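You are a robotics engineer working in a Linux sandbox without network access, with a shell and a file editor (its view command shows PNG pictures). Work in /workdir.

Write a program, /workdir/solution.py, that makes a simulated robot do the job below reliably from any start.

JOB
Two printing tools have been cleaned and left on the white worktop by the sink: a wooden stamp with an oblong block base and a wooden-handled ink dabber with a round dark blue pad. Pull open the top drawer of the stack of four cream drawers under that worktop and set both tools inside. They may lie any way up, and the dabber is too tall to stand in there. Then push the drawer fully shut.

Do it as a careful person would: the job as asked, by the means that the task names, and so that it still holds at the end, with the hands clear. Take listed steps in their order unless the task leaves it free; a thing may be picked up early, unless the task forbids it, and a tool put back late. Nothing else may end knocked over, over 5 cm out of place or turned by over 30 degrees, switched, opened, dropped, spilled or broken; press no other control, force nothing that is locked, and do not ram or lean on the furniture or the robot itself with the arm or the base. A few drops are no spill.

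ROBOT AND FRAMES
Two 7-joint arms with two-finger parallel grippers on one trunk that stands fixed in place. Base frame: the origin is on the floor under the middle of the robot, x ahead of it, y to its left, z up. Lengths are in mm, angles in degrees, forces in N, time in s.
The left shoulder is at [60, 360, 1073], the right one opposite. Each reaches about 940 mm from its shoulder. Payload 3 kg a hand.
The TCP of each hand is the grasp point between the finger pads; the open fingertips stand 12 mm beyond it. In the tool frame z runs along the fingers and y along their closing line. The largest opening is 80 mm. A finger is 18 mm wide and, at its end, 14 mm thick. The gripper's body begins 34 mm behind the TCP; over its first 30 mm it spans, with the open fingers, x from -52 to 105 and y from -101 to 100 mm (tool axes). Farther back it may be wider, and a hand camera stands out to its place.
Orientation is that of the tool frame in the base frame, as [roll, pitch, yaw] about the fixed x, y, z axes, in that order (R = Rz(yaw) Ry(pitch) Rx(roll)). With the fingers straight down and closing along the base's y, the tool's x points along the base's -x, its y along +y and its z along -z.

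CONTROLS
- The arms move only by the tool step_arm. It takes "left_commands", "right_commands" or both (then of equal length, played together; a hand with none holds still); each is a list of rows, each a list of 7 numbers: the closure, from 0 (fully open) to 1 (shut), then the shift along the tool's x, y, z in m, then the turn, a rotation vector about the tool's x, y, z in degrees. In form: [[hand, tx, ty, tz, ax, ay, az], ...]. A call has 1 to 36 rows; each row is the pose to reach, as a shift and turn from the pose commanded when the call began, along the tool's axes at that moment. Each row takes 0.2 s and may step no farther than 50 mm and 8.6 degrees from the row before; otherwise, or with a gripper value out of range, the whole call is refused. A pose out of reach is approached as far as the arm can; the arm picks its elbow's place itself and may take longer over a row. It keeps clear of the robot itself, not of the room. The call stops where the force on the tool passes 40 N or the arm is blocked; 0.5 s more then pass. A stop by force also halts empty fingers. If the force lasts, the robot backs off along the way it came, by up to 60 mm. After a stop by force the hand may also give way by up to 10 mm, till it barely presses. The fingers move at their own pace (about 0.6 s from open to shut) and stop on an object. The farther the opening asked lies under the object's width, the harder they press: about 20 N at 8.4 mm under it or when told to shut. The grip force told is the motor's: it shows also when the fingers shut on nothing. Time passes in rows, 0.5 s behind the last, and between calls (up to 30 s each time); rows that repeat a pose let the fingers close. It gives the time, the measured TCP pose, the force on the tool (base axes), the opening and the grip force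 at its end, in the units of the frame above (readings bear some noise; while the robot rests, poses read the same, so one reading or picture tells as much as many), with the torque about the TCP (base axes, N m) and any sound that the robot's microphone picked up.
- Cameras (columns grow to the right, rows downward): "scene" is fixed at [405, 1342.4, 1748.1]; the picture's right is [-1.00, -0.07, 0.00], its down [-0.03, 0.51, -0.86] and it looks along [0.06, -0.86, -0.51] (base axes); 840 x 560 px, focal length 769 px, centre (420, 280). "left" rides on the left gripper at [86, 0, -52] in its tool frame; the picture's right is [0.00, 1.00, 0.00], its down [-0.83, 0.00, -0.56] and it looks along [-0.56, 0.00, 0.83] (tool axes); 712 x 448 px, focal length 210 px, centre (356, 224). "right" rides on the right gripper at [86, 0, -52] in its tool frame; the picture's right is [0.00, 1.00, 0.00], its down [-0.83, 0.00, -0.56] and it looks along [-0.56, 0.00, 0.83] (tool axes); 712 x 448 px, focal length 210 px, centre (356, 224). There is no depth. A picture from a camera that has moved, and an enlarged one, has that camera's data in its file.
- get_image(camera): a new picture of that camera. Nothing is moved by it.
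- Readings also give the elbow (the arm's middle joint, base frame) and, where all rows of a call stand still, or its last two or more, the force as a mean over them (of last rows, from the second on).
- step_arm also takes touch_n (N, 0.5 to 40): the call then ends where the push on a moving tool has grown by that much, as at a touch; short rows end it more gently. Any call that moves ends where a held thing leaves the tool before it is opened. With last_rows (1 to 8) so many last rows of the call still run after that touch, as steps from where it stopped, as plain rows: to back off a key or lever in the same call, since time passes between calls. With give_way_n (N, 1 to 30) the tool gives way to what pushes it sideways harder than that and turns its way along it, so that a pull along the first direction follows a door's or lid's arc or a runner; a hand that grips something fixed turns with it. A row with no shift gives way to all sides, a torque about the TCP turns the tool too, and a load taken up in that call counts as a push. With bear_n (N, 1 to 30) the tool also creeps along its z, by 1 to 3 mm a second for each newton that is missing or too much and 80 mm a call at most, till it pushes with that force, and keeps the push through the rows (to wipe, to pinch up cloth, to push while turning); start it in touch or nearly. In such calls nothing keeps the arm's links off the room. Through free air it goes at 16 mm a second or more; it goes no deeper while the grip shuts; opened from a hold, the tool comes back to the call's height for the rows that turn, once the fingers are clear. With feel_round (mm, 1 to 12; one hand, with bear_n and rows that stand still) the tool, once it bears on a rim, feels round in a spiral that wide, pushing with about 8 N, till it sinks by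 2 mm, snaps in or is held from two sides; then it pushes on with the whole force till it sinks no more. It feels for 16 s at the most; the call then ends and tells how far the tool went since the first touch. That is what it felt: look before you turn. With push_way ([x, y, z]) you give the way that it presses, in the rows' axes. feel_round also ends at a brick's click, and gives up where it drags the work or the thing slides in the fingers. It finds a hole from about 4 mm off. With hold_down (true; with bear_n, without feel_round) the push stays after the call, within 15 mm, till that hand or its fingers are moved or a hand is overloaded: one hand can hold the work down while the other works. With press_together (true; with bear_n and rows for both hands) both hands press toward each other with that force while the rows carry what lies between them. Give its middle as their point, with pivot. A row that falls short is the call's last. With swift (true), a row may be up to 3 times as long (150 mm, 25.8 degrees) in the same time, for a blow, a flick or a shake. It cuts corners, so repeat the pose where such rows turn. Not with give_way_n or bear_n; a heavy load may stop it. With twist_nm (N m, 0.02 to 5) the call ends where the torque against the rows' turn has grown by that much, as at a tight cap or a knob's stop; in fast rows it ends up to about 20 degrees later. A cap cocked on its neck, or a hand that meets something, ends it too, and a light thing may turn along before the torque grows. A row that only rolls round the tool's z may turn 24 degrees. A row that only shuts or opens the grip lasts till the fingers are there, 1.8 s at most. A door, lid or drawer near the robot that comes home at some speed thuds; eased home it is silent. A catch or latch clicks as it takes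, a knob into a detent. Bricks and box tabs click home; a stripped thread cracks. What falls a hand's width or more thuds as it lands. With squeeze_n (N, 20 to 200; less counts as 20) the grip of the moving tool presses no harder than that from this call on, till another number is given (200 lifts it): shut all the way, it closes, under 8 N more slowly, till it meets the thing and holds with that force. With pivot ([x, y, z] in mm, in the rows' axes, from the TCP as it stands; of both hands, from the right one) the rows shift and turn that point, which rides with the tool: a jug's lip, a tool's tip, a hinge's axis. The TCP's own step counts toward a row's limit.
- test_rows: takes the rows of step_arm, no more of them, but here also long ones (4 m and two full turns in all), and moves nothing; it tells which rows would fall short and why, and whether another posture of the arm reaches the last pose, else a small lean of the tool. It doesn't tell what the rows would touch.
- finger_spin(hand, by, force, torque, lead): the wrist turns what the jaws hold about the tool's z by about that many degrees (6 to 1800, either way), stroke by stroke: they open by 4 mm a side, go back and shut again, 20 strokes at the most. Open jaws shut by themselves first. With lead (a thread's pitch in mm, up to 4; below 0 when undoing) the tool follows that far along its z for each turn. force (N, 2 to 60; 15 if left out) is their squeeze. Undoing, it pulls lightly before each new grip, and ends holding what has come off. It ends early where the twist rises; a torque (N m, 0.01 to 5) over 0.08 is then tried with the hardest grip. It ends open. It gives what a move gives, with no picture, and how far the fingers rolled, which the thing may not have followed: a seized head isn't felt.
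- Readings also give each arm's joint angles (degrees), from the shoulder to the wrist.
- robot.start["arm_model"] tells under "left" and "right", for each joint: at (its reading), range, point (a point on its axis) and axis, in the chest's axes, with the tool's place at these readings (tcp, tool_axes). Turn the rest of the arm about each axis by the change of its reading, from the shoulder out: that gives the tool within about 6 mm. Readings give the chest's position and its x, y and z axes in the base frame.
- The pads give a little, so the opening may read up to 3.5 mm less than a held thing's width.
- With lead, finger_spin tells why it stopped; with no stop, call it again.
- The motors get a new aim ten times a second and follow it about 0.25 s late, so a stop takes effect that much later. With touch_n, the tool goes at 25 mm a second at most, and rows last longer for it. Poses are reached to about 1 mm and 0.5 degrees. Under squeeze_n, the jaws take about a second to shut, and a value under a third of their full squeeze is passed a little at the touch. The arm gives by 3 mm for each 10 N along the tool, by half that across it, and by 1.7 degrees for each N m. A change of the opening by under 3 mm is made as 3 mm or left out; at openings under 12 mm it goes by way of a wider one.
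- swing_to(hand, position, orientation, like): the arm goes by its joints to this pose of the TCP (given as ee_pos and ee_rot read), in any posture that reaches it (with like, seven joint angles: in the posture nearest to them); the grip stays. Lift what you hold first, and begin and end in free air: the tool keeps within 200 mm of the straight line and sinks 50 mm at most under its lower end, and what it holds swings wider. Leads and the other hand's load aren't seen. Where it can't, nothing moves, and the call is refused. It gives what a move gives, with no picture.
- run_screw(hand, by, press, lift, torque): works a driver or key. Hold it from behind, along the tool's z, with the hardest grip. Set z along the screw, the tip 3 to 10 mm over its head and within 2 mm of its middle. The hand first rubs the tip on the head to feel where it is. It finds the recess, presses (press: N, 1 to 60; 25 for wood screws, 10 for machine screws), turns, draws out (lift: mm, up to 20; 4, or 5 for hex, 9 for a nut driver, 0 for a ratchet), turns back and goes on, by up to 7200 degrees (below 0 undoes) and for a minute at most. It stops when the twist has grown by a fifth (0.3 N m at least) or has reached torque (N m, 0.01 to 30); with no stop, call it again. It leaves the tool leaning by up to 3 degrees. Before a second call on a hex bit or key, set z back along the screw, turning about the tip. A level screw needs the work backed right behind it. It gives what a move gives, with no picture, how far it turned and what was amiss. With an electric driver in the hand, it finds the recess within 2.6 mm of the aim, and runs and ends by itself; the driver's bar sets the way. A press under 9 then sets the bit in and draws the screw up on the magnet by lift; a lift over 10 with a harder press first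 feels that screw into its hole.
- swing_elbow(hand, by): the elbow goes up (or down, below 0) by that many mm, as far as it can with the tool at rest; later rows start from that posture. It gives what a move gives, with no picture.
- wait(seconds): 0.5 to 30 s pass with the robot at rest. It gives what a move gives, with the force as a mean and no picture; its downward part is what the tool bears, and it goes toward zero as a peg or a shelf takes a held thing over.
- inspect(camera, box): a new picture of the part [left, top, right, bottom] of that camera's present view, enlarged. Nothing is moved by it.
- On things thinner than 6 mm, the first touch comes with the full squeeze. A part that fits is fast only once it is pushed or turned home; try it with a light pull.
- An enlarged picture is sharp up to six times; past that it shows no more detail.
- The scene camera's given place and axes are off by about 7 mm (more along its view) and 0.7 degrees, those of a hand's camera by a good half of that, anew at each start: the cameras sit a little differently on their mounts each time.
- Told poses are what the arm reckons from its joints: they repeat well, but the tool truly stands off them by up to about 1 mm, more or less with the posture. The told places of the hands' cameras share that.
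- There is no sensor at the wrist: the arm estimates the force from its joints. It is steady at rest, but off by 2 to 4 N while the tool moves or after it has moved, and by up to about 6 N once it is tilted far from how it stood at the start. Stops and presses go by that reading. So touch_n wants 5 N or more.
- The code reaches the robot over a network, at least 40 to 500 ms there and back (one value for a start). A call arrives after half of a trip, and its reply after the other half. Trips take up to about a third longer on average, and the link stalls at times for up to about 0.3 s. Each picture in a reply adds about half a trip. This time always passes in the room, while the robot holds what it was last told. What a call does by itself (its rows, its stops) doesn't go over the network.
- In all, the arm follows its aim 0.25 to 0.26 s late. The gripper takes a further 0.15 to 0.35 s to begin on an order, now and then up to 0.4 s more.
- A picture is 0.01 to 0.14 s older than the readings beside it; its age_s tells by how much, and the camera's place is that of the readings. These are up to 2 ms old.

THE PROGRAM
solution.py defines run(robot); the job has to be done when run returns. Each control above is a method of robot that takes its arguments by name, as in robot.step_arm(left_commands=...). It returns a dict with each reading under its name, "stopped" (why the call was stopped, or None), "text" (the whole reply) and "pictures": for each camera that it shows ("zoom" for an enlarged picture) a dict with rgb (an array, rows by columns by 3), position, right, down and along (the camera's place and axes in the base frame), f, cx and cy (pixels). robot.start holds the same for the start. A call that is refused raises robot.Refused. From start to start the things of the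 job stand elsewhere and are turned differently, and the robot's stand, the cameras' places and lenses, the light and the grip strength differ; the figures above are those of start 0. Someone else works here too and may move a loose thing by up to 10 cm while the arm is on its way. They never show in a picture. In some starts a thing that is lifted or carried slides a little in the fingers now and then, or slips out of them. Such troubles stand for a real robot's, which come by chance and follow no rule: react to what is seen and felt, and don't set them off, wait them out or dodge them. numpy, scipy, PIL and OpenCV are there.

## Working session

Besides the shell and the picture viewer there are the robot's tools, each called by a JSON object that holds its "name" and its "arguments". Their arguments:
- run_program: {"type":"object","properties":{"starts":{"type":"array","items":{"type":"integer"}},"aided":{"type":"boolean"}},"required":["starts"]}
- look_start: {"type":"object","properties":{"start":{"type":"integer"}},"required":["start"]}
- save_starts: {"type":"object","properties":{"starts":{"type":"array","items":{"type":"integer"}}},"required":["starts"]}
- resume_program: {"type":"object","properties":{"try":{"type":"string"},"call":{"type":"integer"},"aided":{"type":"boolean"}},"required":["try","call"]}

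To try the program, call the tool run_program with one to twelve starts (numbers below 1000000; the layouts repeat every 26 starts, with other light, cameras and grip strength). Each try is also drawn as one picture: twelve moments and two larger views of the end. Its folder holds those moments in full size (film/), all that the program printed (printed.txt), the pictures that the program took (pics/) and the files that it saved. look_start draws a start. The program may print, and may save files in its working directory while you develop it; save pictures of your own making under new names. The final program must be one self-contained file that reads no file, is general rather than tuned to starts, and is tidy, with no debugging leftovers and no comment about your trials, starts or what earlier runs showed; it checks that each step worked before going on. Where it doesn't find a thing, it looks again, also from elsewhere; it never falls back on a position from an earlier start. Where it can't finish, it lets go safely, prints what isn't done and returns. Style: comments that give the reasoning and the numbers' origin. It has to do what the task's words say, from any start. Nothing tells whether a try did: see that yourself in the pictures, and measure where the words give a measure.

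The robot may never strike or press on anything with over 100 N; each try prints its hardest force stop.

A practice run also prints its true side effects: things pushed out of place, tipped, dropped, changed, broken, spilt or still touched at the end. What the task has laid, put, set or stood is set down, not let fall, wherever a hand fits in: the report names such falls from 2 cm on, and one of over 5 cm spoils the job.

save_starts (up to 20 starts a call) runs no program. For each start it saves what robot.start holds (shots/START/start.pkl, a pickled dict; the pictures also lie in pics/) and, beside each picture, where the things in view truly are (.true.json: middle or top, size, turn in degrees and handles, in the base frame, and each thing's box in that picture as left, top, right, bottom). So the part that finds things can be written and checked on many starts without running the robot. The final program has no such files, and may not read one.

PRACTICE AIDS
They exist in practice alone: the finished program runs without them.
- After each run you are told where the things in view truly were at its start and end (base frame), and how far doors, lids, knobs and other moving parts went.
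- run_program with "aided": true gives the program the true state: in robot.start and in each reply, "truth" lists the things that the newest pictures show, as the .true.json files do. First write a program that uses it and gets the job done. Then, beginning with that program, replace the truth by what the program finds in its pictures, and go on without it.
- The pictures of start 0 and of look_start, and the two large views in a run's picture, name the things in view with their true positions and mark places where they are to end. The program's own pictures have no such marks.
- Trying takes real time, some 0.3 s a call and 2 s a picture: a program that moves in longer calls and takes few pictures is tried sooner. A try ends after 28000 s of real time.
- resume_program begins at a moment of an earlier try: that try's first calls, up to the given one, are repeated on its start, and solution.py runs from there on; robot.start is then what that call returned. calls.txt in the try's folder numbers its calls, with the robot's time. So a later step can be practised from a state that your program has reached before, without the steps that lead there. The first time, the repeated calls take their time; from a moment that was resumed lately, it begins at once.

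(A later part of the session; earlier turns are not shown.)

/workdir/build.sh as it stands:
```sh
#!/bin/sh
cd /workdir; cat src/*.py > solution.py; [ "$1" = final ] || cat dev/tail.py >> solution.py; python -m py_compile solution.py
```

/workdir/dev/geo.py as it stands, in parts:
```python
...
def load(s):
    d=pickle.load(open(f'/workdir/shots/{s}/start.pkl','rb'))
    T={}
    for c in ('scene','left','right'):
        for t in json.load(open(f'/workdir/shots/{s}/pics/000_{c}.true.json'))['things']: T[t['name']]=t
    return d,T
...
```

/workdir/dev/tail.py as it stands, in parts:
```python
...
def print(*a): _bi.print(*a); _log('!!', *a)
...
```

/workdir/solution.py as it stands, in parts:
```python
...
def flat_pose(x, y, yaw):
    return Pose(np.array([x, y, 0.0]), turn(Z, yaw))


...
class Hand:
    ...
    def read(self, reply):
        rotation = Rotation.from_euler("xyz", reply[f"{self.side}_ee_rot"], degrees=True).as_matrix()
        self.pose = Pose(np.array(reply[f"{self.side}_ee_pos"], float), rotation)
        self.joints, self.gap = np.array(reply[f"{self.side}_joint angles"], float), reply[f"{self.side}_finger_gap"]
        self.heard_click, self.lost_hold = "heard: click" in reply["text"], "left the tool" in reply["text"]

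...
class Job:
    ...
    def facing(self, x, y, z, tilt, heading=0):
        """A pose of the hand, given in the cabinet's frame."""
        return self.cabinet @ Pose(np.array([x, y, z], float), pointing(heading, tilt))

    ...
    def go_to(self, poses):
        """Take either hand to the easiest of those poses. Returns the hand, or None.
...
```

View /workdir/runs/064_start219/film.png

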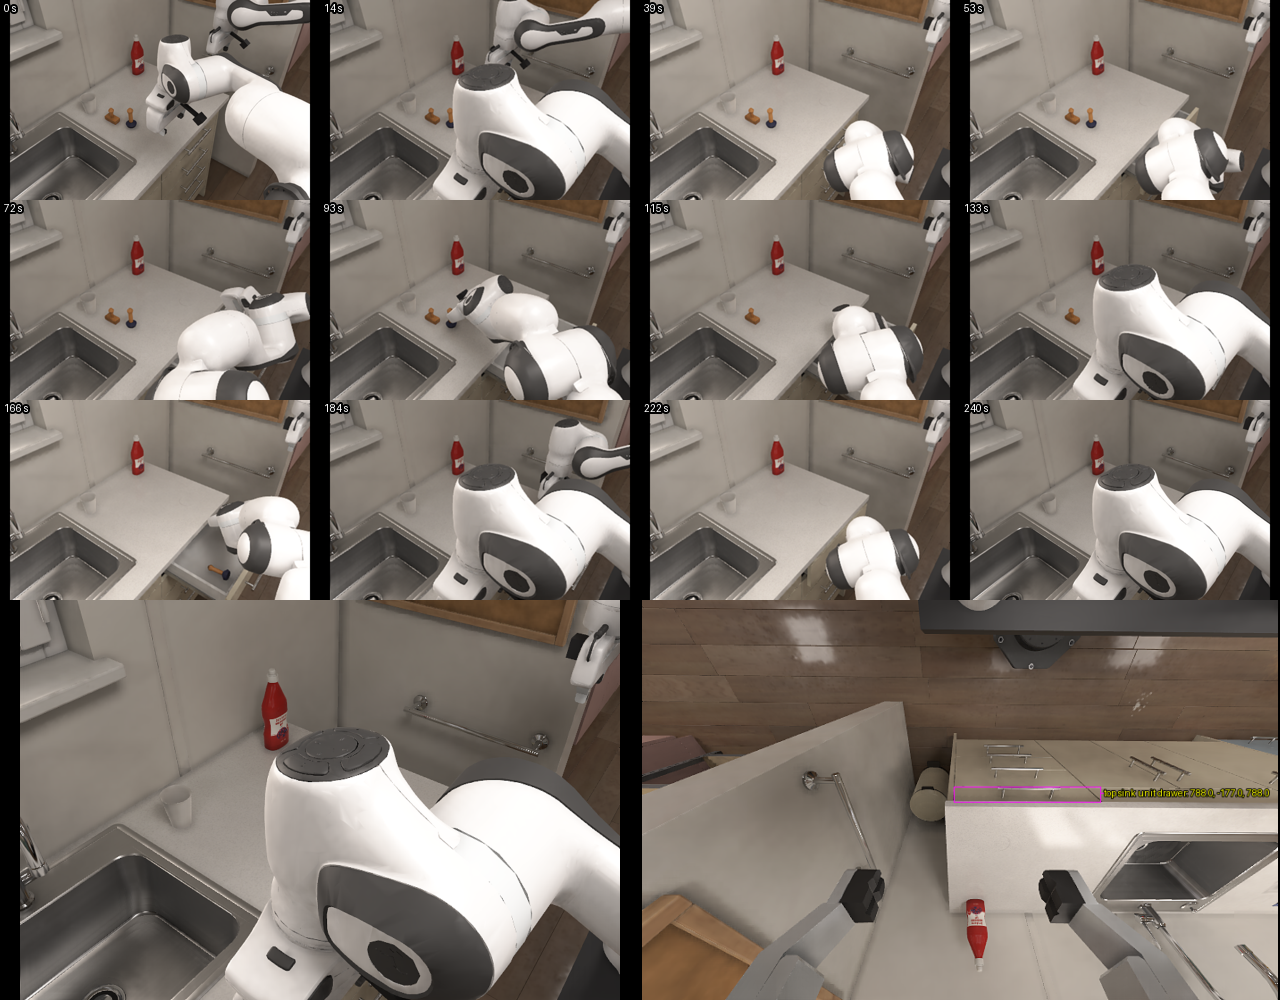

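View /workdir/runs/065_start226/film.png

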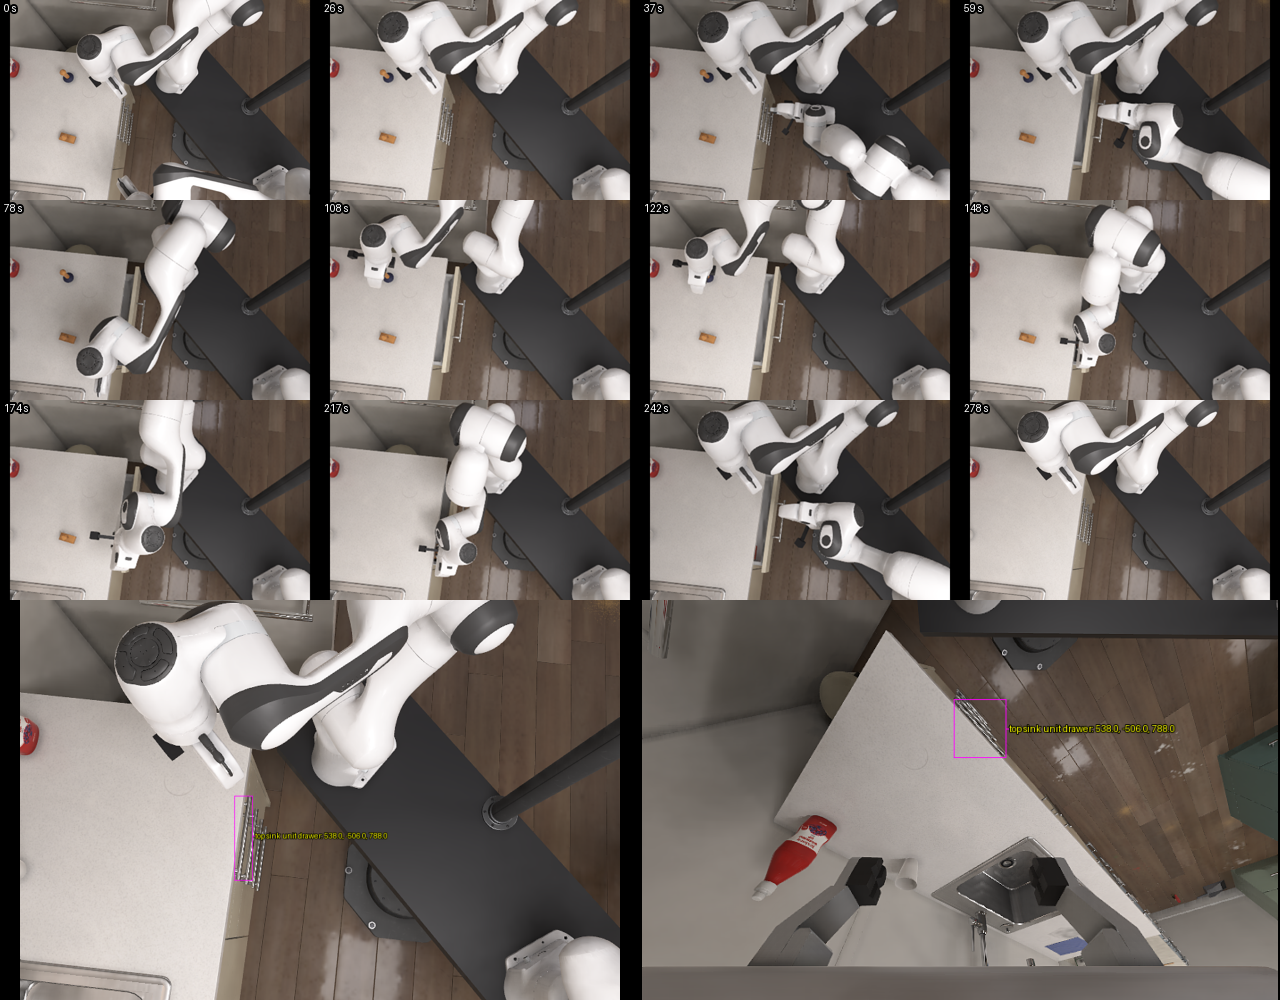

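View /workdir/runs/065_start230/film.png

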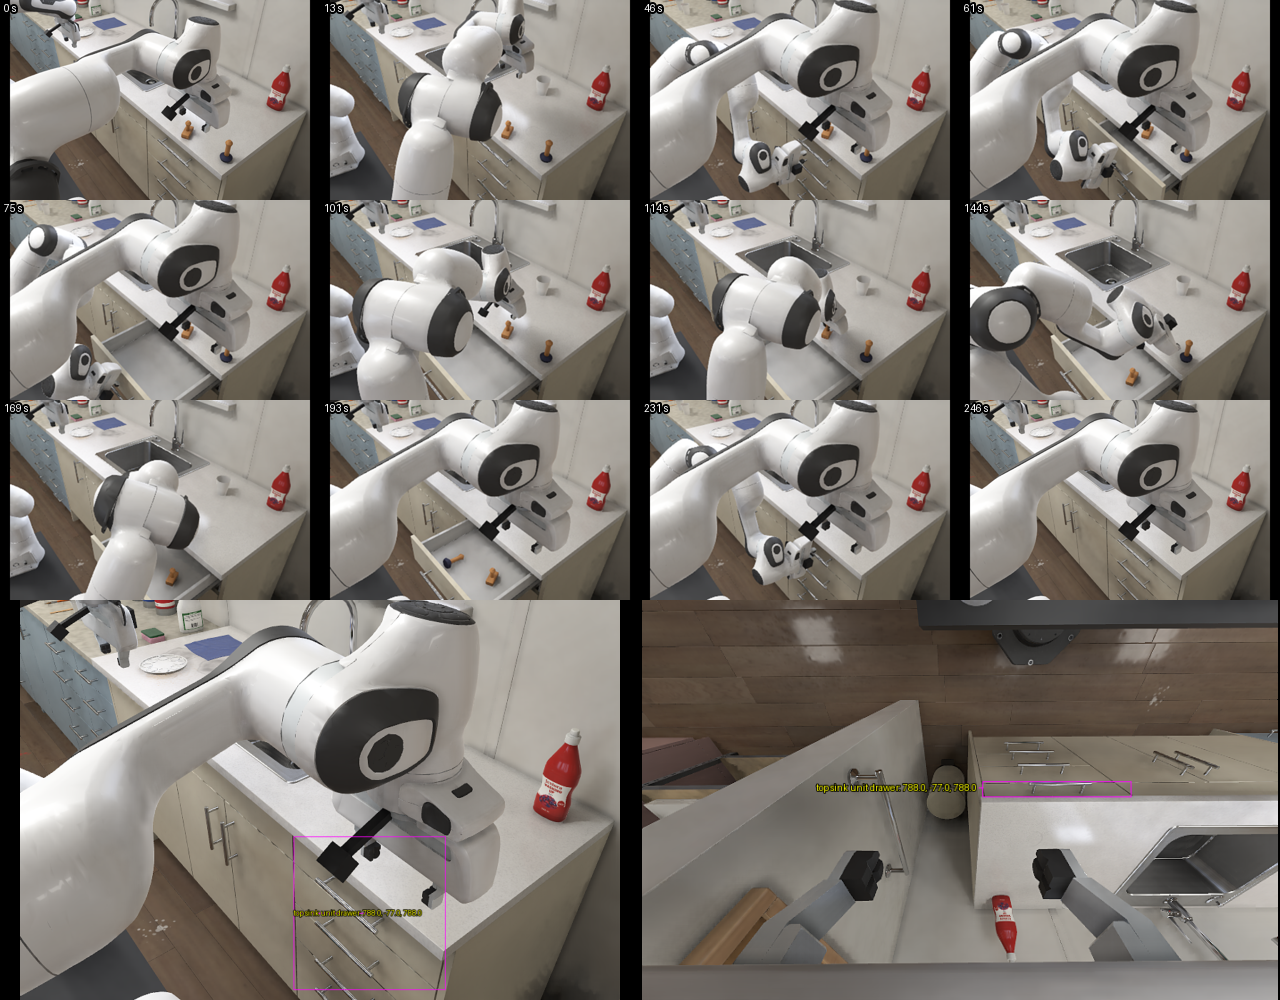

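```bash
cd /workdir && md5sum solution.py runs/066_start238/solution.py dev/solution_v26.py; grep -n -i "start [0-9]\|trial\|debug\|layout\|truth\|TODO" solution.py; for r in 064_start216 064_start218; do echo $r; cat runs/$r/printed.txt; ls runs/$r/pics | grep png | tr '\n' ' '; echo; done
```

```text
2a6c891af5badfe32cc37432e0759bb0  solution.py
2a6c891af5badfe32cc37432e0759bb0  runs/066_start238/solution.py
2a6c891af5badfe32cc37432e0759bb0  dev/solution_v26.py
064_start216
Done: both tools are in the drawer and it is shut.
000_left.png 000_right.png 000_scene.png 006_right.png 039_left.png 042_left.png 057_left.png 061_right.png 063_right.png 079_right.png 
064_start218
Looking again: the ink dabber is 94 mm from where it was seen.
Done: both tools are in the drawer and it is shut.
000_left.png 000_right.png 000_scene.png 006_left.png 060_right.png 062_right.png 077_right.png 081_right.png 086_right.png 091_right.png 093_right.png 108_right.png 
```

```bash
cd /workdir && python - <<'E'
from PIL import Image
import glob
f=[x for x in glob.glob('runs/065_start226/film/*') if '242s' in x][0]
im=Image.open(f); w,h=im.size; print(f,im.size)
c=im.crop((int(w*.27),int(h*.62),int(w*.47),int(h*.92))); c=c.resize((c.width*5,c.height*5),Image.LANCZOS).point(lambda v:min(255,int(255*(v/255)**0.7))); c.save('dev/s226.png')
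E
```

```text
runs/065_start226/film/10_242s.png (640, 400)
```

View /workdir/dev/s226.png

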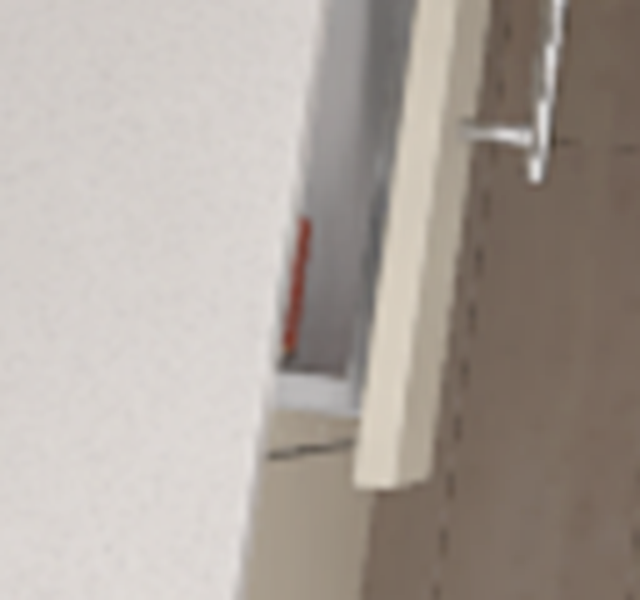

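```bash
cd /workdir && sed -n 66,76p runs/065_start226/calls.txt && python - <<'E'
import pickle
st=pickle.load(open('shots/2002/start.pkl','rb'))
keep={k:st[k] for k in ('arm_model','chest position','chest axes')}
src=open('dev/solution_v26.py').read()+f'''

KEEP={keep!r}
def run(robot):
    r=robot.wait(seconds=0.5)
    class R:
        start={{**KEEP,**r}}; Refused=robot.Refused
        def __getattr__(s,n): return getattr(robot,n)
    j=Job(R()); j.cabinet=flat_pose(371.1,-339.1,-45); j.opening=95
    for y in (90,20):
        h=j.go_to([j.facing(x,y,z,0) for x,z in ((-20,1010),(0,1050))])
        if h: robot.get_image(camera=h.side)
'''
open('solution.py','w').write(src)
E
```

```text
66 221.0 s step_arm
67 222.8 s step_arm
68 225.0 s step_arm
69 225.4 s test_rows
70 228.7 s step_arm
71 230.9 s step_arm
72 232.9 s swing_to
73 234.9 s swing_to
74 237.8 s step_arm
75 239.9 s swing_to
76 242.0 s swing_to
```

{"name": "resume_program", "arguments": {"try": "065_start226", "call": 73}}

```text
start 226: the program ran to its end; ended at 242 s after 5 calls; force stops 0; side effects: none; picture: runs/067_start226/film.png
truly, at the start (base frame, mm): top sink unit drawer middle [538.0, -506.0, 788.0], slid to 0.0 (shut 0.0, open 455.0); thank you stamp middle [599.0, -391.0, 945.0], turned -55.0 degrees; ink dabber middle [445.0, -610.0, 957.0], turned -104.0 degrees
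truly, at the end (base frame, mm): top sink unit drawer middle [471.0, -439.0, 788.0], slid to 95.3 (shut 0.0, open 455.0); thank you stamp middle [514.0, -258.0, 783.0], turned 46.0 degrees; ink dabber middle [519.0, -306.0, 786.0], turned -139.0 degrees
truly, parts that move: top sink unit drawer slides from 0 (shut) to 455 (open) mm: 0 at the start, 0 to 95.8 on the way, 95.3 at the end; second sink unit drawer slides from 0 (shut) to 455 (open) mm: 0 at the start, 0 to 0 on the way, 0 at the end; third sink unit drawer slides from 0 (shut) to 455 (open) mm: 0 at the start, 0 to 0 on the way, 0 at the end
```

```bash
cd /workdir && ./build.sh final && md5sum solution.py dev/solution_v26.py; ls runs | tail -1; ls runs/$(ls runs | tail -1)/pics | grep png
```

```text
2a6c891af5badfe32cc37432e0759bb0  solution.py
2a6c891af5badfe32cc37432e0759bb0  dev/solution_v26.py
067_start226
103_right.png
106_right.png
```

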